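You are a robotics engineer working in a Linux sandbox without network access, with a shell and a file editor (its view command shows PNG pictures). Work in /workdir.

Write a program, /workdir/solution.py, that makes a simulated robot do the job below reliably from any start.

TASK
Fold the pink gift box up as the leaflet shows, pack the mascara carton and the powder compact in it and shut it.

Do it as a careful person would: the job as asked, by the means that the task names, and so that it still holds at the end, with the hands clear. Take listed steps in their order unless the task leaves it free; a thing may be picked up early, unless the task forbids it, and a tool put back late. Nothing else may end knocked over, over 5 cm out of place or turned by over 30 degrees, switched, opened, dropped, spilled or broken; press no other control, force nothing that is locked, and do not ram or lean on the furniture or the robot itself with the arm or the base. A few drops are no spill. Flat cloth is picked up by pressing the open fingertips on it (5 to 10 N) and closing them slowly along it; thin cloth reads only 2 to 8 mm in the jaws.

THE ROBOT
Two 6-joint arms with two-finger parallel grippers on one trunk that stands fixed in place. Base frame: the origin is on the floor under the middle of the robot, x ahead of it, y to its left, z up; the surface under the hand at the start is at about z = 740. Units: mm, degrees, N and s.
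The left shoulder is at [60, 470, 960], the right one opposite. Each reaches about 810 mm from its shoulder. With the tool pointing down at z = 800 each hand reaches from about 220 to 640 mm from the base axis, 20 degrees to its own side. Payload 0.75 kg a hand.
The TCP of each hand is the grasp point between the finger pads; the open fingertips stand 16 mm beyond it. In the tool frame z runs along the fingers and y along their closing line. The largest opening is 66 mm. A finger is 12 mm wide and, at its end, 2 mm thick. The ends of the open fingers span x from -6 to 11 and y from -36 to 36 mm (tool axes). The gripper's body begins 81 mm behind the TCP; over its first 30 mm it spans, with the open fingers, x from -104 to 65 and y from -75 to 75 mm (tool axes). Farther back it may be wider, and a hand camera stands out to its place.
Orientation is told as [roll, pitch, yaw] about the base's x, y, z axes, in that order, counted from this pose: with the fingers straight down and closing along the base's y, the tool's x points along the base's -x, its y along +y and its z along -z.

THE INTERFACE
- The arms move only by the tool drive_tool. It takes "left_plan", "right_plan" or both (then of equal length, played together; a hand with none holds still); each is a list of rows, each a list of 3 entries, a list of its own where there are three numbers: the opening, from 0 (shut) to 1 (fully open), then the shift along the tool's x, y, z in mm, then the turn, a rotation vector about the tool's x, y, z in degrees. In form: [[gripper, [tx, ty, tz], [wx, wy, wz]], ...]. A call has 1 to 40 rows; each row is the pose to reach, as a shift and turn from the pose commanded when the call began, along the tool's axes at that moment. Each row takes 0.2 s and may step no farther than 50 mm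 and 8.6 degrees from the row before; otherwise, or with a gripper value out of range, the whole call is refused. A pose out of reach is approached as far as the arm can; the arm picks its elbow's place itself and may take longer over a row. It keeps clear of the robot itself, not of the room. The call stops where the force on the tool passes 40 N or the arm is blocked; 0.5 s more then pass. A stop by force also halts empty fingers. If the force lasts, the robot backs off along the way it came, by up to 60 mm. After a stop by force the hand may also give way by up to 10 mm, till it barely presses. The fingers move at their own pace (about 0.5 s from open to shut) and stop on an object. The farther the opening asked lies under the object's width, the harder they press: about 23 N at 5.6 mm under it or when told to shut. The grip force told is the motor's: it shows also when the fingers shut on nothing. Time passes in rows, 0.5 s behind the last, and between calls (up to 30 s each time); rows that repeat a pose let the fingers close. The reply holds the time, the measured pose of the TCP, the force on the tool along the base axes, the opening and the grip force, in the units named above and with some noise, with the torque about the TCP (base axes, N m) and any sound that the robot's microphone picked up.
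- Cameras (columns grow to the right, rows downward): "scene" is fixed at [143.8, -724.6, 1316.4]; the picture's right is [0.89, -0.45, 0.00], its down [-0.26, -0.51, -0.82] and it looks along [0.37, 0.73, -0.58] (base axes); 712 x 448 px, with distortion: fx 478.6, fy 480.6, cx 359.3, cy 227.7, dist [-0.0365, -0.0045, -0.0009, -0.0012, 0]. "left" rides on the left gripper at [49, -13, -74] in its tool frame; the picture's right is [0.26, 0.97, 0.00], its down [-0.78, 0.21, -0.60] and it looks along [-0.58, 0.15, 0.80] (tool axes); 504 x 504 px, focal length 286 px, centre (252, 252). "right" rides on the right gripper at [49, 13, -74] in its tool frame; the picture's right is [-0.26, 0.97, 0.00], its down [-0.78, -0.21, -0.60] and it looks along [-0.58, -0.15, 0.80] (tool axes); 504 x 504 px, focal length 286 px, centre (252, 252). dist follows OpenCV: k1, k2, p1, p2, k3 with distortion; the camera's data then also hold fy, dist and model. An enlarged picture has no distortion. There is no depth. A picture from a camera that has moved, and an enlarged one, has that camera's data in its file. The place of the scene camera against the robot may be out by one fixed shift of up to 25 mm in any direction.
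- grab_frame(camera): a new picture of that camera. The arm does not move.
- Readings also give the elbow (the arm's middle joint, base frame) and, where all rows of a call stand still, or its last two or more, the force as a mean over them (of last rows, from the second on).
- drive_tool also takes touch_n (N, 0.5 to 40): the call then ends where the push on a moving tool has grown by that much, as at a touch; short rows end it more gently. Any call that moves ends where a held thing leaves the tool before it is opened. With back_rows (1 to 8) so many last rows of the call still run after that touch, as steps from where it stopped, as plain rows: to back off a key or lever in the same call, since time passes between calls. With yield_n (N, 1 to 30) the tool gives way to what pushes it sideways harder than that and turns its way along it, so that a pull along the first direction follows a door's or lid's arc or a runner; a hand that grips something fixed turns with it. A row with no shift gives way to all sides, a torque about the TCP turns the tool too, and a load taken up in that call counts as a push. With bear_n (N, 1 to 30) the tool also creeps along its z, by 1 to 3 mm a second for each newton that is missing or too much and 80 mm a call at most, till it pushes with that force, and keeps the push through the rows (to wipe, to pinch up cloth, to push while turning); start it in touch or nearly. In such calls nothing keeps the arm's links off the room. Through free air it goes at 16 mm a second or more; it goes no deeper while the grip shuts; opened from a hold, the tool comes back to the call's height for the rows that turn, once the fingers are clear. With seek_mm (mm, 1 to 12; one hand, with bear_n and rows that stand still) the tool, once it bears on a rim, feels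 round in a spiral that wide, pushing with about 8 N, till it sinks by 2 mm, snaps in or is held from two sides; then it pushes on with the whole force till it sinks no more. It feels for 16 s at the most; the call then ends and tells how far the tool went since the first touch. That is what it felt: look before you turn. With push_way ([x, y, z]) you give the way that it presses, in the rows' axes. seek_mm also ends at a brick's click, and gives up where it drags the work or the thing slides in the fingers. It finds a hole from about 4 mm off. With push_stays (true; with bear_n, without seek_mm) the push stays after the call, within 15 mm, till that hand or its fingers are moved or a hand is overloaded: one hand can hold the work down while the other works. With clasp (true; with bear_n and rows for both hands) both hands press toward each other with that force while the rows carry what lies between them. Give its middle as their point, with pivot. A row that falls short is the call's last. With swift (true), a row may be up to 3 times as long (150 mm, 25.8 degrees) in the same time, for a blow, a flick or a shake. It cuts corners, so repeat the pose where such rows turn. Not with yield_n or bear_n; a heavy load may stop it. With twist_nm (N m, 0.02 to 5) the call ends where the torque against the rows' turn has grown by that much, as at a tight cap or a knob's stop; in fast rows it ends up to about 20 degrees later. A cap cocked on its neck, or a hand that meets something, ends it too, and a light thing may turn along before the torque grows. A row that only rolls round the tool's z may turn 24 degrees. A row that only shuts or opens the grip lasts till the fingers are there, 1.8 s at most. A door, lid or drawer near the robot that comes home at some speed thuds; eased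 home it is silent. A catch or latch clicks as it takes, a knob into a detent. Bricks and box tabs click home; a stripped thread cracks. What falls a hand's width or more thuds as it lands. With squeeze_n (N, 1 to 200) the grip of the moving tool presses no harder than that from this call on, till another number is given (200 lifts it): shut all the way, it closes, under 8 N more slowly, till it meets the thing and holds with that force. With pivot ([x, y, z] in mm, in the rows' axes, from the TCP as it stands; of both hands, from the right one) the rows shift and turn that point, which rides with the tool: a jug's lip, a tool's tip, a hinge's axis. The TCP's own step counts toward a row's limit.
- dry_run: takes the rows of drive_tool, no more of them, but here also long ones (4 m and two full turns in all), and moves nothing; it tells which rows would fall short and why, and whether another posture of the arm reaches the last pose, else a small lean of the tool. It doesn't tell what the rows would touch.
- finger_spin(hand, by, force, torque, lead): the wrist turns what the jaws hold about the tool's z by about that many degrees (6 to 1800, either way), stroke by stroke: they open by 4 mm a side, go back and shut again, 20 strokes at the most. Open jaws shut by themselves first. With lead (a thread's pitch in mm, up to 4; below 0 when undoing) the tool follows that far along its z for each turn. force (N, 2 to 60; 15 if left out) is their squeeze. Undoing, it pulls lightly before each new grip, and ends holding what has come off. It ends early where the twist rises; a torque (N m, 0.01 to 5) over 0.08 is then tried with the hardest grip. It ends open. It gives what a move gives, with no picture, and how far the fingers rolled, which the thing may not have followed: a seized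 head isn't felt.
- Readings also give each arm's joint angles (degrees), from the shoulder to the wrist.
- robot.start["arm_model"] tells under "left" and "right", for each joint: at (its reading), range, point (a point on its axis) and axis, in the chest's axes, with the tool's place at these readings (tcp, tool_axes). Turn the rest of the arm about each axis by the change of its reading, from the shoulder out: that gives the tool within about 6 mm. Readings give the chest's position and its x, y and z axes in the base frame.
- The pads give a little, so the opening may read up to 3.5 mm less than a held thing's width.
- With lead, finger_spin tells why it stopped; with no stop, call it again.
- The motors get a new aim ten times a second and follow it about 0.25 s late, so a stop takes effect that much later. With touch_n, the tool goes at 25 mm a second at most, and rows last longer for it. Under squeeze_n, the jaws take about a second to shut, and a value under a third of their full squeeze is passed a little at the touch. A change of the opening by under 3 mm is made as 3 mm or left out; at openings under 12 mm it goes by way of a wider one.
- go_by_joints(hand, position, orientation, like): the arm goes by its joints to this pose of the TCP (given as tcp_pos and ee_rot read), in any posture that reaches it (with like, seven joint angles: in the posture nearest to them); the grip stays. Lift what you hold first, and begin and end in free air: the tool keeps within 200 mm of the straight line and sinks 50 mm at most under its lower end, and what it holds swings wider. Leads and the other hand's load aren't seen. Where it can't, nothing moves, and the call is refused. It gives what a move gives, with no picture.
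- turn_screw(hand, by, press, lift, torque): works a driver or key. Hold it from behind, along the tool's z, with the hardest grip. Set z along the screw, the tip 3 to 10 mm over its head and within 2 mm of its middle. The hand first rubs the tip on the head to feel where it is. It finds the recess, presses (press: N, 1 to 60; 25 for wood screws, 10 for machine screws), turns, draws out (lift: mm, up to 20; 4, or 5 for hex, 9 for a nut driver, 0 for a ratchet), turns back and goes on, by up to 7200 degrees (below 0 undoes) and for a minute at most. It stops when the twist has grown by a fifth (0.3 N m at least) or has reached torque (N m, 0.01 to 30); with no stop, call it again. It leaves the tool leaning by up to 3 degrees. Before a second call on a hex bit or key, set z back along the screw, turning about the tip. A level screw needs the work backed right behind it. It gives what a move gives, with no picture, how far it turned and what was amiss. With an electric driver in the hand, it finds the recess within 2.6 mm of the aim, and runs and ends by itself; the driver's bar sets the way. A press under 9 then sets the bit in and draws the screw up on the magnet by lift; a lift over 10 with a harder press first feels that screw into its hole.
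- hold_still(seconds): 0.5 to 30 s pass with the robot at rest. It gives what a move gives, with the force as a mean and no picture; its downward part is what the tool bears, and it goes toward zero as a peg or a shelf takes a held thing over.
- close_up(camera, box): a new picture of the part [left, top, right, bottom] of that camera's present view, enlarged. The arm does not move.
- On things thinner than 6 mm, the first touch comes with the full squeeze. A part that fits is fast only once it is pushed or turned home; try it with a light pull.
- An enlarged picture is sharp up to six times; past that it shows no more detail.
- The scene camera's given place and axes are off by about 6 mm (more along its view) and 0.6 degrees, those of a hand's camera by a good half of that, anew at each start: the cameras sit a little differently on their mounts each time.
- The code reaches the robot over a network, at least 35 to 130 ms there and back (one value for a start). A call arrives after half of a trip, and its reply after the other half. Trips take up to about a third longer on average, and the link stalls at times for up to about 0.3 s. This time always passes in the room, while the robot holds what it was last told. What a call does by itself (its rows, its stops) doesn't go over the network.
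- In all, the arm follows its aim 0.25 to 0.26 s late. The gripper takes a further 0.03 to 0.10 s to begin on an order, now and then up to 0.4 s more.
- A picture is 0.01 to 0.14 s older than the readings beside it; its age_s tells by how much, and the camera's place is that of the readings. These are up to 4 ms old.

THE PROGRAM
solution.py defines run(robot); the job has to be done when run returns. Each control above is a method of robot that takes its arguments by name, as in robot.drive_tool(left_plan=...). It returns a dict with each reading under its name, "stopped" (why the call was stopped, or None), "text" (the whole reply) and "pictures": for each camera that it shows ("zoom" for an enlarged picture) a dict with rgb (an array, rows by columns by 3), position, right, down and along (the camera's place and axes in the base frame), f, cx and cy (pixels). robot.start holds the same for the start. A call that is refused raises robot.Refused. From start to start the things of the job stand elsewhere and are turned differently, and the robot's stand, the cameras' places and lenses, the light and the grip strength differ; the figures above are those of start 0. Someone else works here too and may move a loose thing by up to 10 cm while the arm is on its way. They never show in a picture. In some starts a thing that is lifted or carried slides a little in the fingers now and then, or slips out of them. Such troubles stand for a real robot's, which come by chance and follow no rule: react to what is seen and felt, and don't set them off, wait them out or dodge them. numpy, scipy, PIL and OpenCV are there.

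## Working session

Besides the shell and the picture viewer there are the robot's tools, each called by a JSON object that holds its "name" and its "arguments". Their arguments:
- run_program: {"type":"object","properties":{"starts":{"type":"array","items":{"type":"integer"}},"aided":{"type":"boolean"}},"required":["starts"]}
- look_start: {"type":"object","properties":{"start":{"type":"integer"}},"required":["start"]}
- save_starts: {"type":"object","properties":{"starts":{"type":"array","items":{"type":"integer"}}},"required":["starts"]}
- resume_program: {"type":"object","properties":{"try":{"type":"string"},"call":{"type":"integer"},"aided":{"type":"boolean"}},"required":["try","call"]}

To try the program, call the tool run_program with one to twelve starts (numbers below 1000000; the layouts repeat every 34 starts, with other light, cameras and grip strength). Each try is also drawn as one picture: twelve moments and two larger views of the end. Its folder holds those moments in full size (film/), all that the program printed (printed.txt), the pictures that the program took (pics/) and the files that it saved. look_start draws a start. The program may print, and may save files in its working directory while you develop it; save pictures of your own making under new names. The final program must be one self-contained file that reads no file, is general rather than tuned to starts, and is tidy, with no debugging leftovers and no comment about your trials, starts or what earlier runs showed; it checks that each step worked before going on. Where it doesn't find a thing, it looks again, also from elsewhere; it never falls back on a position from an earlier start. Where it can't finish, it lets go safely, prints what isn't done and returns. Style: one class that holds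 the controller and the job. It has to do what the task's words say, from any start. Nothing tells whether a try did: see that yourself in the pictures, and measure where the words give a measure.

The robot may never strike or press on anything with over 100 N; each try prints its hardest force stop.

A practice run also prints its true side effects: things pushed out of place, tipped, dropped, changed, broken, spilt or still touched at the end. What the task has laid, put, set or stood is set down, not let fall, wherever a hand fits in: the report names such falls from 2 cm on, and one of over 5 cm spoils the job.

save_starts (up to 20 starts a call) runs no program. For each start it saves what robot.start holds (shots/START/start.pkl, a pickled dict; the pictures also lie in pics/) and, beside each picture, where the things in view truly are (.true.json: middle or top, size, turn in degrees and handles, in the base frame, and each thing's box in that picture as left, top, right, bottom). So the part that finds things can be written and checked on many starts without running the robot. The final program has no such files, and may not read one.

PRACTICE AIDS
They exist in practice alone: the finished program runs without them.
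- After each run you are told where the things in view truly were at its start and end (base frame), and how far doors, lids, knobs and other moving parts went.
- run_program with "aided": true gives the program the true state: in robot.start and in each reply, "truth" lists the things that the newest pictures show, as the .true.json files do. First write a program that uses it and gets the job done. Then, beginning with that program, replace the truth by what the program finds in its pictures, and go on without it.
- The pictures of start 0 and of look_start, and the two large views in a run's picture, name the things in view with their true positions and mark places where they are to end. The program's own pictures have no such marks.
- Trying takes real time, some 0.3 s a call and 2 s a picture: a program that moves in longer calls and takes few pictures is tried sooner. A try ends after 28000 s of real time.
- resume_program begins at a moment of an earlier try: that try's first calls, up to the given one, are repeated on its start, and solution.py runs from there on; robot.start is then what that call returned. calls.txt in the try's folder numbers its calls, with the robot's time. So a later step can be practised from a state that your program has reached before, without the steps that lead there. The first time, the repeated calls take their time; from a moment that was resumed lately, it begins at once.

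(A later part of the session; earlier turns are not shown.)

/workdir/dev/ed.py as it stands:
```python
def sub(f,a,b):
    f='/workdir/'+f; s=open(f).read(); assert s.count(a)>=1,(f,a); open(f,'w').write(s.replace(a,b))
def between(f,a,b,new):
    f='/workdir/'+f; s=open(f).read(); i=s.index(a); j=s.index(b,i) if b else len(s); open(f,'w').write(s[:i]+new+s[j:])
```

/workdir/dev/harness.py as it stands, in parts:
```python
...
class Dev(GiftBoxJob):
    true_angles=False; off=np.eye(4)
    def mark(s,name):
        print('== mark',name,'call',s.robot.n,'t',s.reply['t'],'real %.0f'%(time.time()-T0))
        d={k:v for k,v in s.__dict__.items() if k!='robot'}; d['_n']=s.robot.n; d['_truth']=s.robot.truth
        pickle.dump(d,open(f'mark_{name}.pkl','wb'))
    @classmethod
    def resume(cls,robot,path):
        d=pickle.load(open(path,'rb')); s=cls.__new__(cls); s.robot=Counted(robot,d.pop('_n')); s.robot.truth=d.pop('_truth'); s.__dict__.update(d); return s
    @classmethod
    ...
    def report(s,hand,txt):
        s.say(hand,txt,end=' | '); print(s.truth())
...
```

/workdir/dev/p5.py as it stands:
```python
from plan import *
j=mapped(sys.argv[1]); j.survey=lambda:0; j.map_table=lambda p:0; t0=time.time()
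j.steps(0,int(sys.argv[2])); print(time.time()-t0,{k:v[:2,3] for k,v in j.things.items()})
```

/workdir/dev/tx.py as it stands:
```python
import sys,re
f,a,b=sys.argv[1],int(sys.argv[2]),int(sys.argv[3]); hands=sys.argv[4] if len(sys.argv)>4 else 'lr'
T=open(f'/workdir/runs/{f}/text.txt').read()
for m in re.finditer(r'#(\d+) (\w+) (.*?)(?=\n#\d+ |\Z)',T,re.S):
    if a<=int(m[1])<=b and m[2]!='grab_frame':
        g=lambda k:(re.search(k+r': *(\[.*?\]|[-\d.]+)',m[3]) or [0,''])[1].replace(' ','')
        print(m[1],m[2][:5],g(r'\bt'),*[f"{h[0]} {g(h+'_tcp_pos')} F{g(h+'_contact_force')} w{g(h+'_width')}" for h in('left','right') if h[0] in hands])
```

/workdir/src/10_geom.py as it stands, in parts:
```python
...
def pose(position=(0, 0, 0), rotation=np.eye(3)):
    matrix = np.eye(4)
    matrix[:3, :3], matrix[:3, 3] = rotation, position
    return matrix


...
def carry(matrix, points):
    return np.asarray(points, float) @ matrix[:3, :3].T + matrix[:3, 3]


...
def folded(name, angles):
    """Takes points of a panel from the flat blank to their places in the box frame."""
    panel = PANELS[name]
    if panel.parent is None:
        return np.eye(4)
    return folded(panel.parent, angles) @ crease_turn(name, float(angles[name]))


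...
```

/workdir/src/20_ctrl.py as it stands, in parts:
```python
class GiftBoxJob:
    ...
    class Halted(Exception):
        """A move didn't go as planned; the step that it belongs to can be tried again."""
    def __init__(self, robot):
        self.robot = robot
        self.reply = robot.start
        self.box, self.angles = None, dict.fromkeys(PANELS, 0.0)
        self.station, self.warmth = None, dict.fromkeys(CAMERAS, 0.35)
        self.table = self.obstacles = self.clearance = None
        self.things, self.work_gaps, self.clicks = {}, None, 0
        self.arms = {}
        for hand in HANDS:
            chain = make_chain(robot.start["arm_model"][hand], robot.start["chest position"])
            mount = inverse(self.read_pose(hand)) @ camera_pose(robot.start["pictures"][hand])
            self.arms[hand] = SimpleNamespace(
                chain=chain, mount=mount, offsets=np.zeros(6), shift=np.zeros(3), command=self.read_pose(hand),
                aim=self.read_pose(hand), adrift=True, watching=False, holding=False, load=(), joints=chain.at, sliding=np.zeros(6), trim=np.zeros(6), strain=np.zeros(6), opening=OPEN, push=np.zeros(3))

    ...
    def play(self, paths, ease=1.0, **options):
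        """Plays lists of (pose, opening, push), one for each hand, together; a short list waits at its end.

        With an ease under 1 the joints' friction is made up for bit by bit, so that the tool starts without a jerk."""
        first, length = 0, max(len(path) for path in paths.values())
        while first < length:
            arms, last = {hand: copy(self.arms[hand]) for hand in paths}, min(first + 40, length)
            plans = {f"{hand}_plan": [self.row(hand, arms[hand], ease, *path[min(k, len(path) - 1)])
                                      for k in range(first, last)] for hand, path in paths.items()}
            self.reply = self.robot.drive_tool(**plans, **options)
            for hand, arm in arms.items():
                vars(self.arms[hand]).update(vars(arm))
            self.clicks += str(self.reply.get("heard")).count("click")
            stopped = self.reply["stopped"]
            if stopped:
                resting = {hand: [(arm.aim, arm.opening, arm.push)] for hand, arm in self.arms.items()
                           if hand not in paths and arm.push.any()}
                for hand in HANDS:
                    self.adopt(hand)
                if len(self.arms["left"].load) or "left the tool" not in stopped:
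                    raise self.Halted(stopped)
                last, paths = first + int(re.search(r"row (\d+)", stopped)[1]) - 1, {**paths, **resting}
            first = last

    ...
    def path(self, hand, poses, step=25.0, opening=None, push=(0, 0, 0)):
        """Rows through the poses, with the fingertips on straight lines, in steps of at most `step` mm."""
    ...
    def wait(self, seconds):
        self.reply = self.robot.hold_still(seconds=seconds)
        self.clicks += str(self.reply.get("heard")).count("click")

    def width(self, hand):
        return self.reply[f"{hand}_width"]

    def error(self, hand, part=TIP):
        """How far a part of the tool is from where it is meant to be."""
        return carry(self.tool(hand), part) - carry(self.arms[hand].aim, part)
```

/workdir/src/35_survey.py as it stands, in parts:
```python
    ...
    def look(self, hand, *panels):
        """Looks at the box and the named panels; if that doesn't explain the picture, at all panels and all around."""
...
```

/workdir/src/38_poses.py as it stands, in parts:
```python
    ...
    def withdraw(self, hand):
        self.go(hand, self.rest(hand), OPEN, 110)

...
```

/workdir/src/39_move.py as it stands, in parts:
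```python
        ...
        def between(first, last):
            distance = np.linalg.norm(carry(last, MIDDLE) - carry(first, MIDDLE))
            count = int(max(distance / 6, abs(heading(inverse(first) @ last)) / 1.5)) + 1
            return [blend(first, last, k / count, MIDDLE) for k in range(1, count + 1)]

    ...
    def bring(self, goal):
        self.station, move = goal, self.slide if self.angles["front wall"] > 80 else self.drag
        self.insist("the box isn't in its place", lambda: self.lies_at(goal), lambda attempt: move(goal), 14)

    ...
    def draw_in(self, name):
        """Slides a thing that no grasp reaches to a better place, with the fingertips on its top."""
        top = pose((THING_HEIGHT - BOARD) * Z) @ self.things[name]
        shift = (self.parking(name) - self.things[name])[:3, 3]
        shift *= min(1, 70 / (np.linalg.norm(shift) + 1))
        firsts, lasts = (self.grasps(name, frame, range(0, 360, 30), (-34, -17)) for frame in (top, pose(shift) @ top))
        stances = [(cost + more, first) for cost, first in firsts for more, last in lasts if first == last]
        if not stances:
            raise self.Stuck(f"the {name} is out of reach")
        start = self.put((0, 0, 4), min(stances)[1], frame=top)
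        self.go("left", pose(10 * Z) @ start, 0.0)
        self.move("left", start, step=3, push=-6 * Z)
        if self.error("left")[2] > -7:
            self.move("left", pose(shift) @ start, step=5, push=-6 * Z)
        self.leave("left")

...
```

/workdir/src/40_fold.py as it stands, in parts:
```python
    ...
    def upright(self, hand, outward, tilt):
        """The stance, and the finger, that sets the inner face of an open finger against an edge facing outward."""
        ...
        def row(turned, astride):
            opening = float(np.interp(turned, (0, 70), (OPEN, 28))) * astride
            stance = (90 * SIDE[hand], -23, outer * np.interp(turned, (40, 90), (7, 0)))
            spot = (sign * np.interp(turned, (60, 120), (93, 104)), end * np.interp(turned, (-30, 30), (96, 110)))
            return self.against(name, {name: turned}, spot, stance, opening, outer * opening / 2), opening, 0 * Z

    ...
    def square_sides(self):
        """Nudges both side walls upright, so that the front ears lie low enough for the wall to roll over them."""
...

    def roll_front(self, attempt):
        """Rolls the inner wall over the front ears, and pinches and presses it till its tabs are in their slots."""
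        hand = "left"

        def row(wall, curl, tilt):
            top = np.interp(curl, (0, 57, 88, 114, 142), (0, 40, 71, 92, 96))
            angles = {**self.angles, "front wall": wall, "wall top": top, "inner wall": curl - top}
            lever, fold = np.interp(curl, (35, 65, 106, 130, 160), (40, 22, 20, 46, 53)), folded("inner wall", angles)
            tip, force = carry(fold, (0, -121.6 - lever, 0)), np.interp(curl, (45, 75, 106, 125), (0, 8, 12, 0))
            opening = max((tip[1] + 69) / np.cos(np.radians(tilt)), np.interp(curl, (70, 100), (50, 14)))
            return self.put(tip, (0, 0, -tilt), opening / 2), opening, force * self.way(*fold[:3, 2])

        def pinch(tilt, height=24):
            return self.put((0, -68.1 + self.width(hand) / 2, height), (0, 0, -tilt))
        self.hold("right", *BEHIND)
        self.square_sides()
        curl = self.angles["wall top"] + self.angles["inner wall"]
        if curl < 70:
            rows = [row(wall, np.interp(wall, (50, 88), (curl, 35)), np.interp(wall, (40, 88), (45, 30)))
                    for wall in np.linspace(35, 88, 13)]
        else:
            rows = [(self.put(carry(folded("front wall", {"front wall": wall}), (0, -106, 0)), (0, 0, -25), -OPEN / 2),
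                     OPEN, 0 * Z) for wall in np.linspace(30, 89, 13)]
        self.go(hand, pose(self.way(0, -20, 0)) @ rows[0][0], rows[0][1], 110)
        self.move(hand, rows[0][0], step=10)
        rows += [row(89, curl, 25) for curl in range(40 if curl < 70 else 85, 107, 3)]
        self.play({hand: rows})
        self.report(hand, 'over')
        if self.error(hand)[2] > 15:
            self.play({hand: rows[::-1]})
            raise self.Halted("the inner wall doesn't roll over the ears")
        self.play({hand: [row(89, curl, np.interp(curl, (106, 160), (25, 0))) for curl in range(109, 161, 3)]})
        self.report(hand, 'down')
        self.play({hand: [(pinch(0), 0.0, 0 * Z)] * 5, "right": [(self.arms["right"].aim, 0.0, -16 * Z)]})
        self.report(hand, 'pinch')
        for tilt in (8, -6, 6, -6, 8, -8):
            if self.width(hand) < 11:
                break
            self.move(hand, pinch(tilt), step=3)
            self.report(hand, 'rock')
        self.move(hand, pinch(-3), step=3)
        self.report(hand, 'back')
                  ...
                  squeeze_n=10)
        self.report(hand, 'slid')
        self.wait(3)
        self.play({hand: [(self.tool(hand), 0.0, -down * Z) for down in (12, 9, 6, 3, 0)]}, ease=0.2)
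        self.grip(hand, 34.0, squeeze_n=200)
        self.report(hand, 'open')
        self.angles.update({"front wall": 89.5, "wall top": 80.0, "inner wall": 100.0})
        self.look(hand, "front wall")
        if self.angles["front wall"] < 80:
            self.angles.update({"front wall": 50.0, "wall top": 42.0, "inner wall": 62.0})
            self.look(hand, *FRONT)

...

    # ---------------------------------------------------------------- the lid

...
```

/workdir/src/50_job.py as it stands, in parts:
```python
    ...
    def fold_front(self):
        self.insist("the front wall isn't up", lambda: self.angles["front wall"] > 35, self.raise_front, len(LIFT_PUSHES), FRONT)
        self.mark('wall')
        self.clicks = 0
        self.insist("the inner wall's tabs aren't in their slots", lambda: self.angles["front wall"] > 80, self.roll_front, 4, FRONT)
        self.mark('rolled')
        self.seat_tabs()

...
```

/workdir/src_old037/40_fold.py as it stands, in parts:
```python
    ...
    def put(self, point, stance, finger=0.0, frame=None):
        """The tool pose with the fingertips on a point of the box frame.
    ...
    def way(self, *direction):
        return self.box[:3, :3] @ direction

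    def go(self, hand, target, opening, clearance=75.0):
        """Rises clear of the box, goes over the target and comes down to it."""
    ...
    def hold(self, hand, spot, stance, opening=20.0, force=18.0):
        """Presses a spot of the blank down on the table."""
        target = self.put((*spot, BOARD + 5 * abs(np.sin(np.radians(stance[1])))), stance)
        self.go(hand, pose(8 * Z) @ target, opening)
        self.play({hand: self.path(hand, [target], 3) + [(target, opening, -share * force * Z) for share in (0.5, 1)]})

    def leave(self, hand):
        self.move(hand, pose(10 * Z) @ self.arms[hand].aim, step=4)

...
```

```bash
cd /workdir; cat runs/059_start94/log.txt | cut -c1-160; python3 dev/tx.py 059_start94 312 318 l; ls runs/059_start94/film runs/059_start94/pics
```

```text
resumed /workdir/runs/058_start94/mark_wall.pkl
304 l square tip -78,-31,34 err 1,-1,-0 F 10,-9,2 w 50 | fs=92 box 386,-38,179 d=-0,2,0.0 
309 l square tip 79,-30,34 err 0,0,1 F -4,8,-3 w 50 | ns=92 box 386,-38,179 d=-0,2,0.0 
315 l over tip 0,-67,50 err 0,-9,0 F 5,-8,27 w 28 | ffe=115 fw=71 iw=11 nfe=114 wt=95 box 386,-38,179 d=-0,2,0.0 
STOP 317 stopped in row 10 (left hand): the force on the tool passed its limit at 40 N (the readings are from after the stop); the commanded pose is now the mea
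stopped in row 10 (left hand): the force on the tool passed its limit at 40 N (the readings are from after the stop); the commanded pose is now the measured one
312 drive 613.3 l [379.7,148.3,869.1] F[5.8,-5.2,-3.2] w49.9
313 drive 615.0 l [377.8,149.2,787.6] F[-4.4,2.8,3.5] w49.9
314 drive 616.0 l [375.9,127.4,787.1] F[-5.2,4.4,2.8] w49.9
315 drive 623.8 l [383.5,32.4,801.0] F[-4.8,7.9,27.0] w28.4
317 drive 626.5 l [392.9,13.4,803.3] F[3.4,-3.4,7.1] w40.9
runs/059_start94/film:
00_0s.png
01_27s.png
02_65s.png
03_90s.png
04_121s.png
05_178s.png
06_221s.png
07_314s.png
08_391s.png
09_489s.png
10_607s.png
11_627s.png

runs/059_start94/pics:
347_scene.json
347_scene.png
351_scene.json
351_scene.png
356_scene.json
356_scene.png
362_scene.json
362_scene.png
```

```bash
cd /workdir; python3 - <<'E'
import sys; sys.path.insert(0,'dev')
from ed import *
sub('src/40_fold.py','np.interp(curl, (70, 100), (50, 14)))','np.interp(curl, (45, 72), (50, 14)))')
sub('src/40_fold.py','''rows = [row(wall, np.interp(wall, (50, 88), (curl, 35)), np.interp(wall, (40, 88), (45, 30)))
                    for wall in np.linspace(35, 88, 13)]''','''rows = [row(wall, np.interp(wall, (50, 88), (curl, 35)), 45) for wall in np.linspace(35, 88, 13)]''')
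sub('src/40_fold.py','''        rows += [row(89, curl, 25) for curl in range(40 if curl < 70 else 85, 107, 3)]
        self.play({hand: rows})
''','''        rows += [row(89, curl, np.interp(curl, (60, 100), (45, 25))) for curl in range(40 if curl < 70 else 85, 107, 3)]
        self.play({hand: rows[:21]})
        self.report(hand, 'cupped')
        self.play({hand: rows[21:]})
''')
sub('src/39_move.py','range(0, 360, 30), (-34, -17))','range(0, 360, 20), (-34, -17, 17, 34, 42))')
E
cd dev; timeout 500 python3 p5.py 038_start22 3 2>&1 | tail -8
```

```text
== wall 1512 
down hands=28[-33.  18. 107.]
slid hands=30[-33.  16. 104.]
open hands=29[-33.  16. 109.]
== rolled 1721 
== fold_front 1816 
DONE 0.0 {}
8.17557978630066 {'mascara carton': array([479., 247.]), 'powder compact': array([334., 294.])}
```

{"name": "resume_program", "arguments": {"try": "058_start94", "call": 301, "aided": true}}

```text
start 94: the program ran to its end; ended at 651 s after 37 calls; force stops 0; side effects: giftbox is still touched; picture: runs/060_start94/film.png
truly, at the start (base frame, mm): pink gift box middle [402.0, -263.0, 741.0], turned 160.0 degrees; mascara carton middle [445.0, 82.0, 749.0], turned 180.0 degrees; pink gift box inside top [401.0, -264.0, 743.0], turned 160.0 degrees; powder compact middle [297.0, 9.0, 749.0], turned 60.0 degrees; pink gift box left back ear middle [473.0, -387.0, 741.0], turned to 0.0 degrees (shut 90.0, open 0.0); pink gift box left lid wing middle [431.0, -471.0, 741.0], turned to 0.0 degrees (shut 90.0, open 0.0); pink gift box back wall middle [370.0, -352.0, 741.0], turned to -0.0 degrees (shut 90.0, open 0.0); pink gift box lid middle [340.0, -435.0, 741.0], turned to -0.0 degrees (shut 90.0, open 0.0); pink gift box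 left side middle [505.0, -300.0, 741.0], turned to -0.0 degrees (shut 90.0, open 0.0); pink gift box lid flap middle [312.0, -515.0, 741.0], turned to 0.0 degrees (shut 90.0, open 0.0); pink bottle cap middle [461.0, -615.0, 758.0], turned -90.0 degrees; gift box leaflet middle [706.0, -289.0, 873.0], turned -74.0 degrees; purple bottle cap middle [396.0, -615.0, 758.0], turned -90.0 degrees; pink gift box right back ear middle [268.0, -313.0, 741.0], turned to 0.0 degrees (shut 90.0, open 0.0); pink gift box right lid wing middle [247.0, -405.0, 741.0], turned to 0.0 degrees (shut 90.0, open 0.0); pink gift box left front ear middle [536.0, -212.0, 741.0], turned to -0.0 degrees (shut 90.0, open 0.0)
truly, at the end (base frame, mm): pink gift box middle [382.0, -35.0, 741.0], turned 179.0 degrees; mascara carton middle [513.0, 155.0, 749.0], turned 180.0 degrees; pink gift box inside top [382.0, -37.0, 743.0], turned 179.0 degrees; pink gift box back wall middle [380.0, -129.0, 742.0], turned to 0.0 degrees (shut 90.0, open 0.0); pink gift box left back ear middle [432.0, -100.0, 768.0], turned to 88.0 degrees (shut 90.0, open 0.0); pink gift box right back ear middle [329.0, -99.0, 768.0], turned to 87.7 degrees (shut 90.0, open 0.0); pink gift box left side middle [463.0, -36.0, 769.0], turned to 91.3 degrees (shut 90.0, open 0.0); pink gift box right side middle [301.0, -34.0, 769.0], turned to 91.3 degrees (shut 90.0, open 0.0); pink gift box lid middle [379.0, -218.0, 742.0], turned to -0.0 degrees (shut 90.0, open 0.0); pink gift box inner wall middle [383.0, 25.0, 771.0], turned to 99.0 degrees (shut 90.0, open 0.0); pink gift box front wall middle [383.0, 32.0, 769.0], turned to 89.6 degrees (shut 90.0, open 0.0); pink gift box wall top middle [383.0, 28.0,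 797.0], turned to 80.1 degrees (shut 90.0, open 0.0); pink gift box left lid wing middle [476.0, -223.0, 742.0], turned to 0.2 degrees (shut 90.0, open 0.0); pink gift box right lid wing middle [281.0, -220.0, 742.0], turned to 0.1 degrees (shut 90.0, open 0.0); pink gift box lid flap middle [378.0, -303.0, 742.0], turned to 0.1 degrees (shut 90.0, open 0.0); yellow square bead middle [406.0, 260.0, 752.0], turned -90.0 degrees
truly, parts that move: pink gift box left back ear turns from 90 (shut) to 0 (open) degrees: 0 at the start, 0 to 88.2 on the way, 88 at the end; pink gift box left lid wing turns from 90 (shut) to 0 (open) degrees: 0 at the start, 0 to 0.2 on the way, 0.2 at the end; pink gift box back wall turns from 90 (shut) to 0 (open) degrees: -0 at the start, -0.3 to 3.5 on the way, 0 at the end; pink gift box lid turns from 90 (shut) to 0 (open) degrees: -0 at the start, -0.1 to -0 on the way, -0 at the end; pink gift box left side turns from 90 (shut) to 0 (open) degrees: -0 at the start, -0 to 91.9 on the way, 91.3 at the end; pink gift box lid flap turns from 90 (shut) to 0 (open) degrees: 0 at the start, 0 to 0.1 on the way, 0.1 at the end; pink gift box right back ear turns from 90 (shut) to 0 (open) degrees: 0 at the start, 0 to 87.9 on the way, 87.7 at the end; pink gift box right lid wing turns from 90 (shut) to 0 (open) degrees: 0 at the start, 0 to 0.1 on the way, 0.1 at the end
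```

```bash
cd /workdir; cat runs/060_start94/log.txt | cut -c1-160
```

```text
resumed /workdir/runs/058_start94/mark_wall.pkl
304 l square tip -78,-31,34 err 1,-1,-0 F 10,-9,2 w 50 | fs=92 box 386,-38,179 d=-0,2,0.0 
309 l square tip 79,-30,34 err -0,0,0 F -4,8,-3 w 50 | ns=92 box 386,-38,179 d=-0,2,0.0 
315 l cupped tip -1,-57,63 err -1,1,1 F 5,-5,7 w 29 | fw=88 iw=6 nfe=90 wt=50 box 386,-38,179 d=-0,2,0.0 
317 l over tip -0,-61,53 err -0,-2,3 F -1,1,20 w 25 | fw=83 iw=14 wt=83 box 386,-38,179 d=-0,2,0.0 
STOP 319 stopped in row 18 (left hand): the held thing left the tool; the commanded pose is now the measured one
320 l down tip -1,-54,15 err -1,2,2 F -3,5,6 w 25 | fw=89 iw=62 wt=98 box 386,-38,179 d=-0,2,0.0 
322 l pinch tip -1,-57,23 err -1,-1,-1 F -1,-1,-3 w 16 | bw=4 iw=92 wt=77 box 386,-38,179 d=-0,2,0.0 tilt 4
324 l rock tip 3,-63,16 err 3,-3,-8 F -9,15,-7 w 9 | bw=-0 fw=90 iw=111 wt=69 box 383,-35,179 d=3,-1,0.0 
SOUND 326 click, click
326 l back tip 3,-63,20 err 3,0,-4 F 8,-11,2 w 8 | bw=2 iw=100 wt=80 box 382,-35,179 d=4,-1,0.0 tilt 2
328 l slid tip 5,-65,3 err 5,-1,-7 F -2,5,19 w 9 | bw=0 box 381,-35,179 d=5,-1,0.0 
332 l open tip 4,-67,4 err -1,-2,1 F 2,-4,5 w 33 | iw=99 box 382,-35,179 d=4,-1,0.0 
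338 see l fw~90  |  box 382,-35,179 d=-1,-0,-0.4 
```

```bash
cd /workdir; python3 - <<'E'
import sys; sys.path.insert(0,'dev')
from ed import *
between('src/40_fold.py','    def roll_front(self, attempt):',"        self.play({hand: [(pinch(0), 0.0",'''    def roll_front(self, attempt):
        """Rolls the inner wall over the front ears, and pinches and presses it till its tabs are in their slots.

        One finger curls the inner wall close to its crease, while the other keeps the front wall upright."""
        hand = "left"

        def row(curl, opening=None):
            top = np.interp(curl, (57, 88, 114, 142), (40, 71, 92, 96))
            fold = folded("inner wall", {"front wall": 89, "wall top": top, "inner wall": curl - top})
            tip = carry(fold, (0, -121.6 - np.interp(curl, (60, 106, 130, 160), (23, 20, 46, 53)), 0))
            tilt = np.interp(curl, (60, 100, 106, 160), (45, 25, 25, 0))
            force = np.interp(curl, (60, 75, 106, 125), (3, 8, 12, 0))
            opening = opening or max((tip[1] + 69) / np.cos(np.radians(tilt)), 14)
            return self.put(tip, (0, 0, -tilt), opening / 2), opening, force * self.way(*fold[:3, 2])

        def pinch(tilt, height=24):
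            return self.put((0, -68.1 + self.width(hand) / 2, height), (0, 0, -tilt))
        self.hold("right", *BEHIND)
        self.square_sides()
        cup = row(60, 50.0)[0]
        approach = [pose(self.way(0, *shift)) @ cup for shift in ((-112, -9), (-62, 0), (0, 0))]
        self.go(hand, approach[0], 50.0, 110)
        rows = self.path(hand, approach, 7) + [row(60, 43.0), row(60, 36.0)] + [row(curl) for curl in range(61, 107, 3)]
        self.play({hand: rows[:-14]})
        self.report(hand, 'cupped')
        self.play({hand: rows[-14:]})
        self.report(hand, 'over')
        if self.error(hand)[2] > 15:
            self.play({hand: rows[::-1]})
            raise self.Halted("the inner wall doesn't roll over the ears")
        self.play({hand: [row(curl) for curl in range(109, 161, 3)]})
        self.report(hand, 'down')
''')
between('src/40_fold.py','''        if self.angles["front wall"] < 80:
            self.angles.update({"front wall": 50.0''','    # ---------------------------------------------------------------- the lid','''        self.doubled = self.angles["front wall"] > 80
        if not self.doubled:
            self.angles.update({"front wall": 50.0, "wall top": 42.0, "inner wall": 62.0})
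            self.look(hand, *FRONT)

    def seat_tabs(self):
        """Presses on top of the double front wall, so that its tabs go all the way home."""
        self.withdraw("right")
        top = self.put((0, -57, 59), (90, -15, 0))
        self.go("left", pose(6 * Z) @ top, 0.0)
        self.play({"left": [(top, 0.0, -down * Z) for down in np.linspace(0, 24, 8)]})
        self.report("left", 'top')
        self.wait(4)
        self.leave("left")

''')
sub('src/50_job.py','''        self.clicks = 0
''','')
sub('src/50_job.py','lambda: self.angles["front wall"] > 80, self.roll_front','lambda: self.doubled, self.roll_front')
sub('src/39_move.py','self.slide if self.angles["front wall"] > 80 else','self.slide if self.doubled else')
sub('src/20_ctrl.py','self.things, self.work_gaps, self.clicks = {}, None, 0','self.things, self.work_gaps, self.doubled = {}, None, False')
sub('src/20_ctrl.py','''            self.clicks += str(self.reply.get("heard")).count("click")
''','')
sub('src/20_ctrl.py','''        self.clicks += str(self.reply.get("heard")).count("click")
''','')
sub('dev/harness.py','true_angles=False;','true_angles=False; doubled=False;')
E
grep -n clicks src/*.py; cd dev; timeout 500 python3 p5.py 038_start22 3 2>&1 | tail -8
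```

```text
== wall 1512 
down hands=28[-33.  18. 107.]
slid hands=30[-33.  16. 104.]
open hands=29[-33.  16. 109.]
== rolled 1719 
== fold_front 1814 
DONE 0.0 {}
8.407474040985107 {'mascara carton': array([479., 247.]), 'powder compact': array([334., 294.])}
```

{"name": "resume_program", "arguments": {"try": "058_start94", "call": 301, "aided": true}}

```text
start 94: the program ran to its end; ended at 652 s after 38 calls; force stops 0; side effects: giftbox is still touched; picture: runs/061_start94/film.png
truly, at the start (base frame, mm): pink gift box middle [402.0, -263.0, 741.0], turned 160.0 degrees; mascara carton middle [445.0, 82.0, 749.0], turned 180.0 degrees; pink gift box inside top [401.0, -264.0, 743.0], turned 160.0 degrees; powder compact middle [297.0, 9.0, 749.0], turned 60.0 degrees; pink gift box left back ear middle [473.0, -387.0, 741.0], turned to 0.0 degrees (shut 90.0, open 0.0); pink gift box left lid wing middle [431.0, -471.0, 741.0], turned to 0.0 degrees (shut 90.0, open 0.0); pink gift box back wall middle [370.0, -352.0, 741.0], turned to -0.0 degrees (shut 90.0, open 0.0); pink gift box lid middle [340.0, -435.0, 741.0], turned to -0.0 degrees (shut 90.0, open 0.0); pink gift box left side middle [505.0, -300.0, 741.0], turned to -0.0 degrees (shut 90.0, open 0.0); pink gift box lid flap middle [312.0, -515.0, 741.0], turned to 0.0 degrees (shut 90.0, open 0.0); pink bottle cap middle [461.0, -615.0, 758.0], turned -90.0 degrees; gift box leaflet middle [706.0, -289.0, 873.0], turned -74.0 degrees; purple bottle cap middle [396.0, -615.0, 758.0], turned -90.0 degrees; pink gift box right back ear middle [268.0, -313.0, 741.0], turned to 0.0 degrees (shut 90.0, open 0.0); pink gift box right lid wing middle [247.0, -405.0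, 741.0], turned to 0.0 degrees (shut 90.0, open 0.0); pink gift box left front ear middle [536.0, -212.0, 741.0], turned to -0.0 degrees (shut 90.0, open 0.0)
truly, at the end (base frame, mm): pink gift box middle [384.0, -35.0, 741.0], turned 179.0 degrees; mascara carton middle [513.0, 155.0, 749.0], turned 180.0 degrees; pink gift box inside top [383.0, -37.0, 743.0], turned 179.0 degrees; pink gift box back wall middle [381.0, -129.0, 742.0], turned to 0.0 degrees (shut 90.0, open 0.0); pink gift box left back ear middle [434.0, -101.0, 768.0], turned to 88.0 degrees (shut 90.0, open 0.0); pink gift box right back ear middle [331.0, -98.0, 768.0], turned to 87.8 degrees (shut 90.0, open 0.0); pink gift box left side middle [464.0, -37.0, 769.0], turned to 91.4 degrees (shut 90.0, open 0.0); pink gift box right side middle [303.0, -33.0, 769.0], turned to 91.4 degrees (shut 90.0, open 0.0); pink gift box lid middle [380.0, -218.0, 742.0], turned to -0.0 degrees (shut 90.0, open 0.0); pink gift box inner wall middle [385.0, 24.0, 770.0], turned to 98.9 degrees (shut 90.0, open 0.0); pink gift box front wall middle [385.0, 32.0, 769.0], turned to 89.6 degrees (shut 90.0, open 0.0); pink gift box wall top middle [385.0, 28.0, 797.0], turned to 80.3 degrees (shut 90.0, open 0.0); pink gift box left lid wing middle [477.0, -224.0, 742.0], turned to 0.0 degrees (shut 90.0, open 0.0); pink gift box right lid wing middle [282.0, -219.0, 742.0], turned to 0.1 degrees (shut 90.0, open 0.0); pink gift box lid flap middle [378.0, -303.0, 742.0], turned to 0.1 degrees (shut 90.0, open 0.0); yellow square bead middle [406.0, 260.0, 752.0], turned -90.0 degrees
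truly, parts that move: pink gift box left back ear turns from 90 (shut) to 0 (open) degrees: 0 at the start, 0 to 88.2 on the way, 88 at the end; pink gift box left lid wing turns from 90 (shut) to 0 (open) degrees: 0 at the start, 0 to 0 on the way, 0 at the end; pink gift box back wall turns from 90 (shut) to 0 (open) degrees: -0 at the start, -0 to 3.6 on the way, 0 at the end; pink gift box lid turns from 90 (shut) to 0 (open) degrees: -0 at the start, -0 to -0 on the way, -0 at the end; pink gift box left side turns from 90 (shut) to 0 (open) degrees: -0 at the start, -0 to 91.9 on the way, 91.4 at the end; pink gift box lid flap turns from 90 (shut) to 0 (open) degrees: 0 at the start, 0 to 0.1 on the way, 0.1 at the end; pink gift box right back ear turns from 90 (shut) to 0 (open) degrees: 0 at the start, 0 to 87.9 on the way, 87.8 at the end; pink gift box right lid wing turns from 90 (shut) to 0 (open) degrees: 0 at the start, 0 to 0.1 on the way, 0.1 at the end
```

```bash
cd /workdir; cat runs/061_start94/log.txt | cut -c1-160
```

```text
resumed /workdir/runs/058_start94/mark_wall.pkl
304 l square tip -78,-30,34 err 0,-0,-0 F 11,-9,1 w 50 | fs=92 box 386,-38,179 d=-0,2,0.0 
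309 l square tip 79,-30,34 err 0,0,0 F -6,8,-4 w 50 | ns=92 box 386,-38,179 d=-0,2,0.0 
314 l cupped tip -2,-65,55 err -2,-6,-6 F 4,-11,5 w 27 | ffe=90 fw=90 iw=3 nfe=90 wt=50 box 386,-38,179 d=-0,2,0.0 
316 l over tip -2,-64,54 err -2,-5,4 F 3,-5,24 w 25 | iw=13 wt=72 box 386,-38,179 d=-0,2,0.0 
STOP 318 stopped in row 18 (left hand): the held thing left the tool; the commanded pose is now the measured one
319 l down tip -1,-53,17 err -1,3,4 F -2,3,7 w 25 | iw=59 wt=98 box 386,-38,179 d=-0,2,0.0 
321 l pinch tip -1,-56,25 err -1,-0,1 F -3,3,-3 w 18 | bw=4 fw=89 iw=84 wt=82 box 386,-38,179 d=-0,2,0.0 tilt 4
323 l rock tip 1,-61,18 err 1,-2,-6 F -7,12,-4 w 12 | bw=0 iw=105 wt=70 box 383,-36,179 d=3,-0,0.0 
325 l rock tip 1,-62,23 err 1,-0,-1 F 9,-12,4 w 9 | bw=2 fw=90 iw=104 wt=76 box 384,-36,179 d=2,-0,0.0 tilt 2
327 l back tip 1,-63,21 err 1,0,-3 F -8,14,-3 w 8 | bw=1 iw=106 wt=74 box 384,-36,179 d=2,-0,0.0 tilt 1
SOUND 329 click, click
329 l slid tip 3,-65,3 err 3,-1,-7 F -3,6,21 w 9 | bw=0 iw=100 wt=80 box 383,-35,179 d=3,-1,0.0 
333 l open tip 1,-68,4 err -2,-3,1 F -3,3,3 w 33 | iw=99 box 384,-35,179 d=2,-1,0.0 
339 see l fw~90  |  box 384,-35,179 d=-1,-1,-0.4 
```

```bash
cd /workdir; python3 - <<'E'
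import sys; sys.path.insert(0,'dev')
from ed import *
between('src/40_fold.py','        cup = row(60, 50.0)[0]',"        self.play({hand: rows[:-14]})",'''        cup = row(60, 56.0)[0]
        approach = [pose(self.way(0, *shift)) @ cup for shift in ((-112, -7), (-62, 8), (-18, 11), (-6, 6), (0, 0))]
        self.go(hand, approach[0], 56.0, 110)
        rows = self.path(hand, approach, 7) + [row(60, 47.0), row(60, 38.0)] + [row(curl) for curl in range(61, 107, 3)]
''')
E
```

```text
(no output)
```

{"name": "resume_program", "arguments": {"try": "058_start94", "call": 301, "aided": true}}

```text
start 94: the program ran to its end; ended at 651 s after 36 calls; force stops 0; side effects: giftbox is still touched; picture: runs/062_start94/film.png
truly, at the start (base frame, mm): pink gift box middle [402.0, -263.0, 741.0], turned 160.0 degrees; mascara carton middle [445.0, 82.0, 749.0], turned 180.0 degrees; pink gift box inside top [401.0, -264.0, 743.0], turned 160.0 degrees; powder compact middle [297.0, 9.0, 749.0], turned 60.0 degrees; pink gift box left back ear middle [473.0, -387.0, 741.0], turned to 0.0 degrees (shut 90.0, open 0.0); pink gift box left lid wing middle [431.0, -471.0, 741.0], turned to 0.0 degrees (shut 90.0, open 0.0); pink gift box back wall middle [370.0, -352.0, 741.0], turned to -0.0 degrees (shut 90.0, open 0.0); pink gift box lid middle [340.0, -435.0, 741.0], turned to -0.0 degrees (shut 90.0, open 0.0); pink gift box left side middle [505.0, -300.0, 741.0], turned to -0.0 degrees (shut 90.0, open 0.0); pink gift box lid flap middle [312.0, -515.0, 741.0], turned to 0.0 degrees (shut 90.0, open 0.0); pink bottle cap middle [461.0, -615.0, 758.0], turned -90.0 degrees; gift box leaflet middle [706.0, -289.0, 873.0], turned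 -74.0 degrees; purple bottle cap middle [396.0, -615.0, 758.0], turned -90.0 degrees; pink gift box right back ear middle [268.0, -313.0, 741.0], turned to 0.0 degrees (shut 90.0, open 0.0); pink gift box right lid wing middle [247.0, -405.0, 741.0], turned to 0.0 degrees (shut 90.0, open 0.0); pink gift box left front ear middle [536.0, -212.0, 741.0], turned to -0.0 degrees (shut 90.0, open 0.0)
truly, at the end (base frame, mm): pink gift box middle [383.0, -36.0, 741.0], turned 179.0 degrees; mascara carton middle [513.0, 155.0, 749.0], turned 180.0 degrees; pink gift box inside top [383.0, -38.0, 743.0], turned 179.0 degrees; pink gift box back wall middle [381.0, -130.0, 742.0], turned to 0.0 degrees (shut 90.0, open 0.0); pink gift box left back ear middle [433.0, -101.0, 768.0], turned to 88.0 degrees (shut 90.0, open 0.0); pink gift box right back ear middle [330.0, -99.0, 768.0], turned to 87.7 degrees (shut 90.0, open 0.0); pink gift box left side middle [464.0, -38.0, 769.0], turned to 91.4 degrees (shut 90.0, open 0.0); pink gift box right side middle [302.0, -34.0, 769.0], turned to 91.4 degrees (shut 90.0, open 0.0); pink gift box lid middle [379.0, -219.0, 742.0], turned to -0.0 degrees (shut 90.0, open 0.0); pink gift box inner wall middle [384.0, 24.0, 770.0], turned to 98.8 degrees (shut 90.0, open 0.0); pink gift box front wall middle [384.0, 31.0, 769.0], turned to 89.6 degrees (shut 90.0, open 0.0); pink gift box wall top middle [384.0, 28.0, 797.0], turned to 80.3 degrees (shut 90.0, open 0.0); pink gift box left lid wing middle [476.0, -224.0, 742.0], turned to 0.0 degrees (shut 90.0, open 0.0); pink gift box right lid wing middle [281.0, -220.0, 742.0], turned to 0.1 degrees (shut 90.0, open 0.0); pink gift box lid flap middle [377.0, -303.0, 742.0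], turned to 0.1 degrees (shut 90.0, open 0.0); yellow square bead middle [406.0, 260.0, 752.0], turned -90.0 degrees
truly, parts that move: pink gift box left back ear turns from 90 (shut) to 0 (open) degrees: 0 at the start, 0 to 88.2 on the way, 88 at the end; pink gift box left lid wing turns from 90 (shut) to 0 (open) degrees: 0 at the start, 0 to 0 on the way, 0 at the end; pink gift box back wall turns from 90 (shut) to 0 (open) degrees: -0 at the start, -0.3 to 3.5 on the way, 0 at the end; pink gift box lid turns from 90 (shut) to 0 (open) degrees: -0 at the start, -0.1 to 0.1 on the way, -0 at the end; pink gift box left side turns from 90 (shut) to 0 (open) degrees: -0 at the start, -0 to 91.9 on the way, 91.4 at the end; pink gift box lid flap turns from 90 (shut) to 0 (open) degrees: 0 at the start, 0 to 0.1 on the way, 0.1 at the end; pink gift box right back ear turns from 90 (shut) to 0 (open) degrees: 0 at the start, 0 to 87.9 on the way, 87.7 at the end; pink gift box right lid wing turns from 90 (shut) to 0 (open) degrees: 0 at the start, 0 to 0.1 on the way, 0.1 at the end
```

{"name": "resume_program", "arguments": {"try": "051_start13", "call": 298, "aided": true}}

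```text
start 13: the program ran to its end; ended at 657 s after 35 calls; force stops 0; side effects: giftbox is still touched; picture: runs/063_start13/film.png
truly, at the start (base frame, mm): pink gift box middle [480.0, -159.0, 741.0], turned -173.0 degrees; mascara carton middle [567.0, 86.0, 749.0], turned 170.0 degrees; pink gift box inside top [480.0, -161.0, 743.0], turned -173.0 degrees; powder compact middle [446.0, 130.0, 749.0], turned 54.0 degrees; gold flat bead middle [406.0, 310.0, 750.0], turned -90.0 degrees; yellow square bead middle [456.0, 310.0, 752.0], turned -90.0 degrees; pink gift box right side middle [372.0, -173.0, 741.0], turned to -0.0 degrees (shut 90.0, open 0.0); pink gift box right back ear middle [384.0, -265.0, 741.0], turned to 0.0 degrees (shut 90.0, open 0.0); pink square bead middle [506.0, 310.0, 752.0], turned -90.0 degrees; teal round bead middle [406.0, 360.0, 753.0], turned -90.0 degrees; white round bead middle [456.0, 360.0, 753.0], turned -90.0 degrees; pink gift box inner wall middle [460.0, -5.0, 741.0], turned to -0.0 degrees (shut 90.0, open 0.0); pink gift box right front ear middle [360.0, -82.0, 741.0], turned to -0.0 degrees (shut 90.0, open 0.0); charm ring middle [506.0, 360.0, 762.0], turned -90.0 degrees; pink gift box back wall middle [492.0, -253.0, 741.0], turned to -0.0 degrees (shut 90.0, open 0.0); pink gift box right lid wing middle [408.0, -357.0, 741.0], turned to 0.0 degrees (shut 90.0, open 0.0)
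truly, at the end (base frame, mm): pink gift box middle [379.0, -38.0, 741.0], turned -177.0 degrees; mascara carton middle [567.0, 86.0, 749.0], turned 170.0 degrees; pink gift box inside top [379.0, -40.0, 743.0], turned -177.0 degrees; powder compact middle [519.0, 197.0, 749.0], turned -66.0 degrees; pink gift box back wall middle [384.0, -132.0, 742.0], turned to 0.0 degrees (shut 90.0, open 0.0); pink gift box left back ear middle [435.0, -99.0, 770.0], turned to 88.5 degrees (shut 90.0, open 0.0); pink gift box right back ear middle [330.0, -106.0, 770.0], turned to 86.0 degrees (shut 90.0, open 0.0); pink gift box left side middle [462.0, -34.0, 769.0], turned to 88.3 degrees (shut 90.0, open 0.0); pink gift box right side middle [297.0, -42.0, 769.0], turned to 88.2 degrees (shut 90.0, open 0.0); pink gift box lid middle [389.0, -221.0, 742.0], turned to -0.0 degrees (shut 90.0, open 0.0); pink gift box left front ear middle [429.0, 29.0, 770.0], turned to 88.9 degrees (shut 90.0, open 0.0); pink gift box right front ear middle [323.0, 23.0, 770.0], turned to 88.9 degrees (shut 90.0, open 0.0); pink gift box inner wall middle [375.0, 38.0, 803.0], turned to 65.9 degrees (shut 90.0, open 0.0); pink gift box front wall middle [375.0, 46.0, 763.0], turned to 51.8 degrees (shut 90.0, open 0.0); pink gift box left lid wing middle [486.0, -219.0, 742.0], turned to 0.0 degrees (shut 90.0, open 0.0); pink gift box right lid wing middle [292.0, -229.0, 742.0], turned to 0.0 degrees (shut 90.0, open 0.0)
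truly, parts that move: pink gift box right side turns from 90 (shut) to 0 (open) degrees: -0 at the start, -0 to 88.4 on the way, 88.2 at the end; pink gift box right back ear turns from 90 (shut) to 0 (open) degrees: 0 at the start, 0 to 86 on the way, 86 at the end; pink gift box inner wall turns from 90 (shut) to 0 (open) degrees: -0 at the start, -0 to 114.6 on the way, 65.9 at the end; pink gift box right front ear turns from 90 (shut) to 0 (open) degrees: -0 at the start, -0 to 93 on the way, 88.9 at the end; pink gift box back wall turns from 90 (shut) to 0 (open) degrees: -0 at the start, -0 to 1.2 on the way, 0 at the end; pink gift box right lid wing turns from 90 (shut) to 0 (open) degrees: 0 at the start, 0 to 0 on the way, 0 at the end; pink gift box left back ear turns from 90 (shut) to 0 (open) degrees: 88.5 at the start, 88.5 to 89.6 on the way, 88.5 at the end; pink gift box left side turns from 90 (shut) to 0 (open) degrees: 73.6 at the start, 73.6 to 88.3 on the way, 88.3 at the end
```

```bash
cd /workdir; cat runs/062_start94/log.txt runs/063_start13/log.txt | cut -c1-160
```

```text
resumed /workdir/runs/058_start94/mark_wall.pkl
304 l square tip -78,-31,34 err 1,-1,-0 F 10,-9,2 w 50 | fs=92 box 386,-38,179 d=-0,2,0.0 
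309 l square tip 79,-30,34 err 0,0,0 F -4,8,-3 w 50 | ns=92 box 386,-38,179 d=-0,2,0.0 
314 l cupped tip -1,-59,61 err -1,-0,0 F 3,-6,6 w 28 | fw=86 iw=7 nfe=90 wt=55 box 386,-38,179 d=-0,2,0.0 
316 l over tip -1,-61,53 err -1,-2,2 F 0,3,19 w 25 | fw=82 iw=15 wt=83 box 386,-38,179 d=-0,2,0.0 
STOP 318 stopped in row 18 (left hand): the held thing left the tool; the commanded pose is now the measured one
319 l down tip -1,-55,15 err -1,1,2 F -1,1,6 w 26 | fw=89 iw=62 wt=97 box 386,-38,179 d=-0,2,0.0 
321 l pinch tip 0,-57,23 err 0,-1,-1 F -0,-2,-3 w 16 | bw=4 iw=91 wt=78 box 386,-37,179 d=-0,1,0.0 tilt 4
323 l rock tip 2,-63,16 err 2,-3,-8 F -9,15,-5 w 9 | bw=-0 fw=90 iw=111 wt=69 box 383,-35,179 d=3,-1,0.0 
SOUND 325 click, click
325 l back tip 4,-63,20 err 4,0,-4 F 9,-12,2 w 8 | bw=2 iw=100 wt=80 box 383,-35,178 d=3,-1,-1.0 tilt 2
327 l slid tip 5,-65,3 err 5,-1,-7 F -0,1,19 w 9 | bw=0 box 382,-35,179 d=4,-1,0.0 
331 l open tip 4,-66,3 err -1,-1,1 F -1,-1,3 w 33 | iw=99 box 383,-36,179 d=3,-0,0.0 
337 see l fw~90  |  box 383,-36,179 d=-0,-0,-0.4 
resumed /workdir/runs/051_start13/mark_wall.pkl
301 l square tip -80,-31,36 err -2,-1,2 F 9,-8,2 w 50 | ffe=88 fs=86 wt=23 box 382,-39,181 d=1,-1,0.2 
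306 l square tip 80,-31,34 err 2,-1,0 F -4,8,-4 w 50 | ns=88 box 382,-40,181 d=1,0,0.2 
311 l cupped tip -1,-63,58 err -1,-4,-2 F 6,-10,6 w 27 | ffe=93 fw=91 iw=6 nfe=93 wt=46 box 382,-40,181 d=1,0,0.2 
313 l over tip -1,-60,54 err -1,-2,3 F 0,2,18 w 24 | ffe=95 fw=89 iw=17 nfe=90 wt=73 box 382,-40,181 d=1,0,0.2 
315 l down tip -4,-53,26 err -4,3,12 F 6,-10,10 w 26 | ffe=92 iw=91 wt=62 box 382,-40,181 d=1,0,0.2 
317 l pinch tip -4,-61,24 err -4,-6,0 F -6,1,-4 w 8 | ffe=90 fs=88 fw=90 iw=115 wt=65 box 383,-41,182 d=-0,1,1.2 
319 l back tip -2,-62,27 err -2,2,3 F 1,-3,0 w 8 | bw=1 fbe=90 box 381,-40,182 d=2,0,1.2 tilt 1
321 l slid tip 2,-63,8 err 2,1,-2 F -1,0,15 w 10 | bw=0 fbe=89 iw=113 wt=66 box 380,-39,183 d=3,-1,2.2 
325 l open tip 4,-63,4 err 0,0,0 F -3,4,-2 w 34 | fw=89 iw=104 wt=61 box 379,-38,183 d=4,-2,2.2 
330 see l fw~48  | ffe=89 fw=52 iw=66 nfe=89 wt=38 box 379,-38,183 d=0,-3,-0.2 
333 see l fw~48 wt~36 iw~63  |  box 379,-38,183 d=0,-3,-0.2 
```

```bash
cd /workdir; grep -l "isn't where" runs/*/log.txt; grep -h "^near" runs/05[0-8]*/log.txt | awk '{print $2,$4}' | sort | awk '$2<0.6' | head -20; grep -c "^near" runs/058*/log.txt; grep -h "confirm" runs/058*/log.txt | head; grep -h "adrift\|wasn't\|isn't" runs/058*/log.txt | cut -c1-100 | sort | uniq -c; grep -h " q0\.[0-9]*" -o runs/058*/log.txt | sort | uniq -c
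```

```text
runs/050_start12/log.txt
runs/050_start15/log.txt
runs/050_start22/log.txt
runs/051_start26/log.txt
runs/058_start81/log.txt
mascara 0.0
mascara 0.0
mascara 0.0
mascara 0.0
mascara 0.0
powder 0.0
powder 0.0
powder 0.0
powder 0.0
powder 0.0
powder 0.0
powder 0.0
powder 0.0
powder 0.0
powder 0.0
powder 0.57
powder 0.5829205689204621
runs/058_start75/log.txt:1
runs/058_start76/log.txt:3
runs/058_start80/log.txt:4
runs/058_start81/log.txt:5
runs/058_start83/log.txt:9
runs/058_start88/log.txt:3
runs/058_start89/log.txt:5
runs/058_start90/log.txt:2
runs/058_start91/log.txt:4
runs/058_start94/log.txt:2
189 confirm 0.01 [ 4.7 -4.5] 0.8
480 confirm 0.01 [-1.6  4.2] 4.8
501 confirm 0.10 [0.5 1.5] 0.0
516 confirm 0.07 [2.9 1.5] -0.6
528 confirm 0.06 [9.9 0.5] -0.6
610 confirm 0.07 [-7.8  2. ] -2.0
626 confirm 0.06 [-2.2  2. ] -1.8
638 confirm 0.07 [1.9 0.5] -0.6
650 confirm 0.07 [2.6 0. ] -0.4
458 confirm 0.01 [14.9  0. ] 1.0
      2 the mascara carton wasn't set down: stopped in row 5 (left hand): the held thing left the tool; the 
      1 the mascara carton wasn't set down: the box isn't where it was
      2 the powder compact isn't packed: the fingers shut on nothing
      1 the powder compact isn't packed: the hand didn't get down to the powder compact
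     12  q0.03
      2  q0.04
      5  q0.05
      3  q0.06
```

```bash
cd /workdir; sed -n '/mark fold_front/,$p' runs/058_start83/log.txt | cut -c1-150; grep -c "lifted" runs/058*/log.txt
```

```text
== mark fold_front call 391 t 723.9 real 848
404 see r   | fs=91 iw=94 ns=91 wt=85 box 388,90,180 d=-1,-1,-0.2 
    edge 5 0.0 [-1.1  1.1  0.1]
    full [-0.6  1.6  0.1]
    top [ 1.1  2.5 -0.5]
417 r lifted tip -100,209,49 err 1,-0,1 F 12,8,0 w 66 | fw=15 box 389,90,179 d=-2,-1,-1.2 
425 r over tip -11,212,18 err 1,1,-2 F -2,-1,4 w 66 | fw=166 box 389,90,179 d=-2,-1,-1.2 
432 see r fw~97  | fw=98 box 388,90,179 d=-1,-1,-0.2 
    edge 5 -3.1 [-1.7  1.3 -3.2]
    full [-2.   1.2 -3.1]
    top [ 0.6  0.9 -1.6]
440 r lifted tip 101,209,47 err 0,0,-1 F -4,-7,-5 w 66 | nw=15 box 389,90,180 d=-2,-1,0.8 
446 r over tip 12,212,19 err 0,1,-1 F 1,-2,4 w 66 | nw=163 box 389,90,180 d=-2,-1,0.8 
453 see r nw~97  | nw=96 box 389,90,180 d=-2,-1,0.2 
== mark wings call 453 t 850.1 real 992
    edge 5 -0.3 [ 1.5  0.2 -0.2]
    full [ 1.5 -0.1  0.2]
    top [ 1.5  1.3 -2.5]
461 r lifted tip 0,268,47 err 0,1,-1 F -6,-5,-4 w 66 | flap=13 box 389,90,180 d=-2,-1,0.2 
467 r over tip 0,208,54 err 0,-0,0 F 4,7,3 w 66 | flap=106 box 389,90,180 d=-2,-1,0.2 
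474 see r flap~62  | flap=61 box 389,90,180 d=-2,-1,0.2 
480 see r fw~98 nw~96 flap~61  |  box 388,93,180 d=-1,-1,0.6 
== mark fold_lid_flaps call 480 t 910.5 real 1066
484 see l   |  box 388,93,180 d=-2,-0,0.4 
486 mascara l score 0.80 [337. 209.] d [ 0.  -0.8] 0 z 749.0 tilt 0
489 mascara l score 0.83 [338. 210.] d [ 1.4 -0. ] 0 z 749.0 tilt 0
near mascara carton 0.83 [1.5 0.4] 0.0 (180, 12, 0)
STOP 493 stopped in row 5 (left hand): the held thing left the tool; the commanded pose is now the measured one
the mascara carton wasn't set down: stopped in row 5 (left hand): the held thing left the tool; the commanded pose is now the measured one
499 mascara l score 0.80 [336. 210.] d [ 1.3 -0.5] 1 z 749.0 tilt 0
502 see l   |  box 388,84,181 d=-1,-1,0.4 
504 mascara l score 0.81 [336. 210.] d [ 0.8 -0.7] 1 z 749.0 tilt 0
507 mascara l score 0.83 [336. 211.] d [1.6 0.1] 1 z 749.0 tilt 0
near mascara carton 0.83 [1.  0.6] 0.0 (180, 12, 0)
520 mascara l score 0.77 [388.  52.] d [ 1.7 -0.9] 0 z 752.0 tilt 0
523 see l   |  box 385,84,180 d=-1,-1,-0.6 
525 powder  l score 0.81 [444. 208.] d [ 0.2 -0.4] 40 z 749.0 tilt 0
528 powder  l score 0.78 [444. 209.] d [-0.3  0.1] 40 z 749.0 tilt 0
near powder compact 0.78 [-0.5  0.5] 0 (90, -12, 0)
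541 powder  l score 0.71 [383. 100.] d [ 0.2 -0.4] 39 z 752.0 tilt 0
543 mascara l score 0.77 [386.  52.] d [ 0.7 -0.9] -0 z 752.0 tilt 0
545 powder  l score 0.70 [383. 100.] d [ 0.2 -0.9] 39 z 752.0 tilt 0
== mark pack_both call 545 t 1012.2 real 1148
550 confirm 0.07 [0.1 1. ] -0.4
559 see r  q0.05 |  box 387,-2,180 d=-3,-2,-0.4 
562 confirm 0.07 [-0.6  0. ] -0.6
567 r ears tip 0,60,24 err 0,0,0 F 6,6,2 w 66 | fbe=101 nbe=102 box 387,-4,180 d=-3,-0,-0.4 
579 r let go tip 0,212,166 err 0,-0,2 F -1,1,-5 w 34 | bw=19 fbe=89 flap=57 nbe=88 box 386,-4,180 d=-2,-0,-0.4 
582 r upright tip 0,67,151 err 0,1,-1 F 6,5,0 w 14 | bw=84 lid=10 nbe=89 box 390,2,180 d=-6,-6,-0.4 
585 r let go tip -1,210,68 err -1,1,-0 F -1,-1,3 w 14 | bw=40 lid=1 nbe=88 box 390,2,180 d=-6,-6,-0.4 
592 see l bw~42 lid~0 q0.03 |  box 390,1,180 d=-1,-0,-0.4 
== mark raised call 592 t 1106.1 real 1278
597 r upright tip -1,75,91 err -1,1,-0 F 4,6,3 w 14 | bw=88 lid=4 nbe=90 box 390,2,180 d=-1,-1,-0.4 
599 r over tip -4,52,66 err -4,0,4 F 3,4,6 w 51 | bw=90 fbe=90 lid=50 box 390,3,181 d=-1,-2,0.6 
602 l flap in tip -1,-50,99 err -1,-2,0 F 4,-8,4 w 0 | flap=105 lid=52 box 390,3,181 d=-1,-2,0.6 
604 l tucked tip -1,-58,65 err -1,-2,-0 F -1,-1,3 w 0 | bw=88 flap=102 lid=72 box 390,3,181 d=-1,-2,0.6 
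607 l home tip 2,-46,56 err 2,-4,-6 F -1,-0,3 w 0 | flap=86 lid=94 box 390,3,181 d=-1,-2,0.6 
617 see l lid~92 bw~90  |  box 390,3,181 d=-1,-2,0.8 
== mark shut call 618 t 1165.6 real 1355
runs/058_start75/log.txt:6
runs/058_start76/log.txt:7
runs/058_start80/log.txt:8
runs/058_start81/log.txt:7
runs/058_start83/log.txt:6
runs/058_start88/log.txt:6
runs/058_start89/log.txt:6
runs/058_start90/log.txt:6
runs/058_start91/log.txt:7
runs/058_start94/log.txt:3
```

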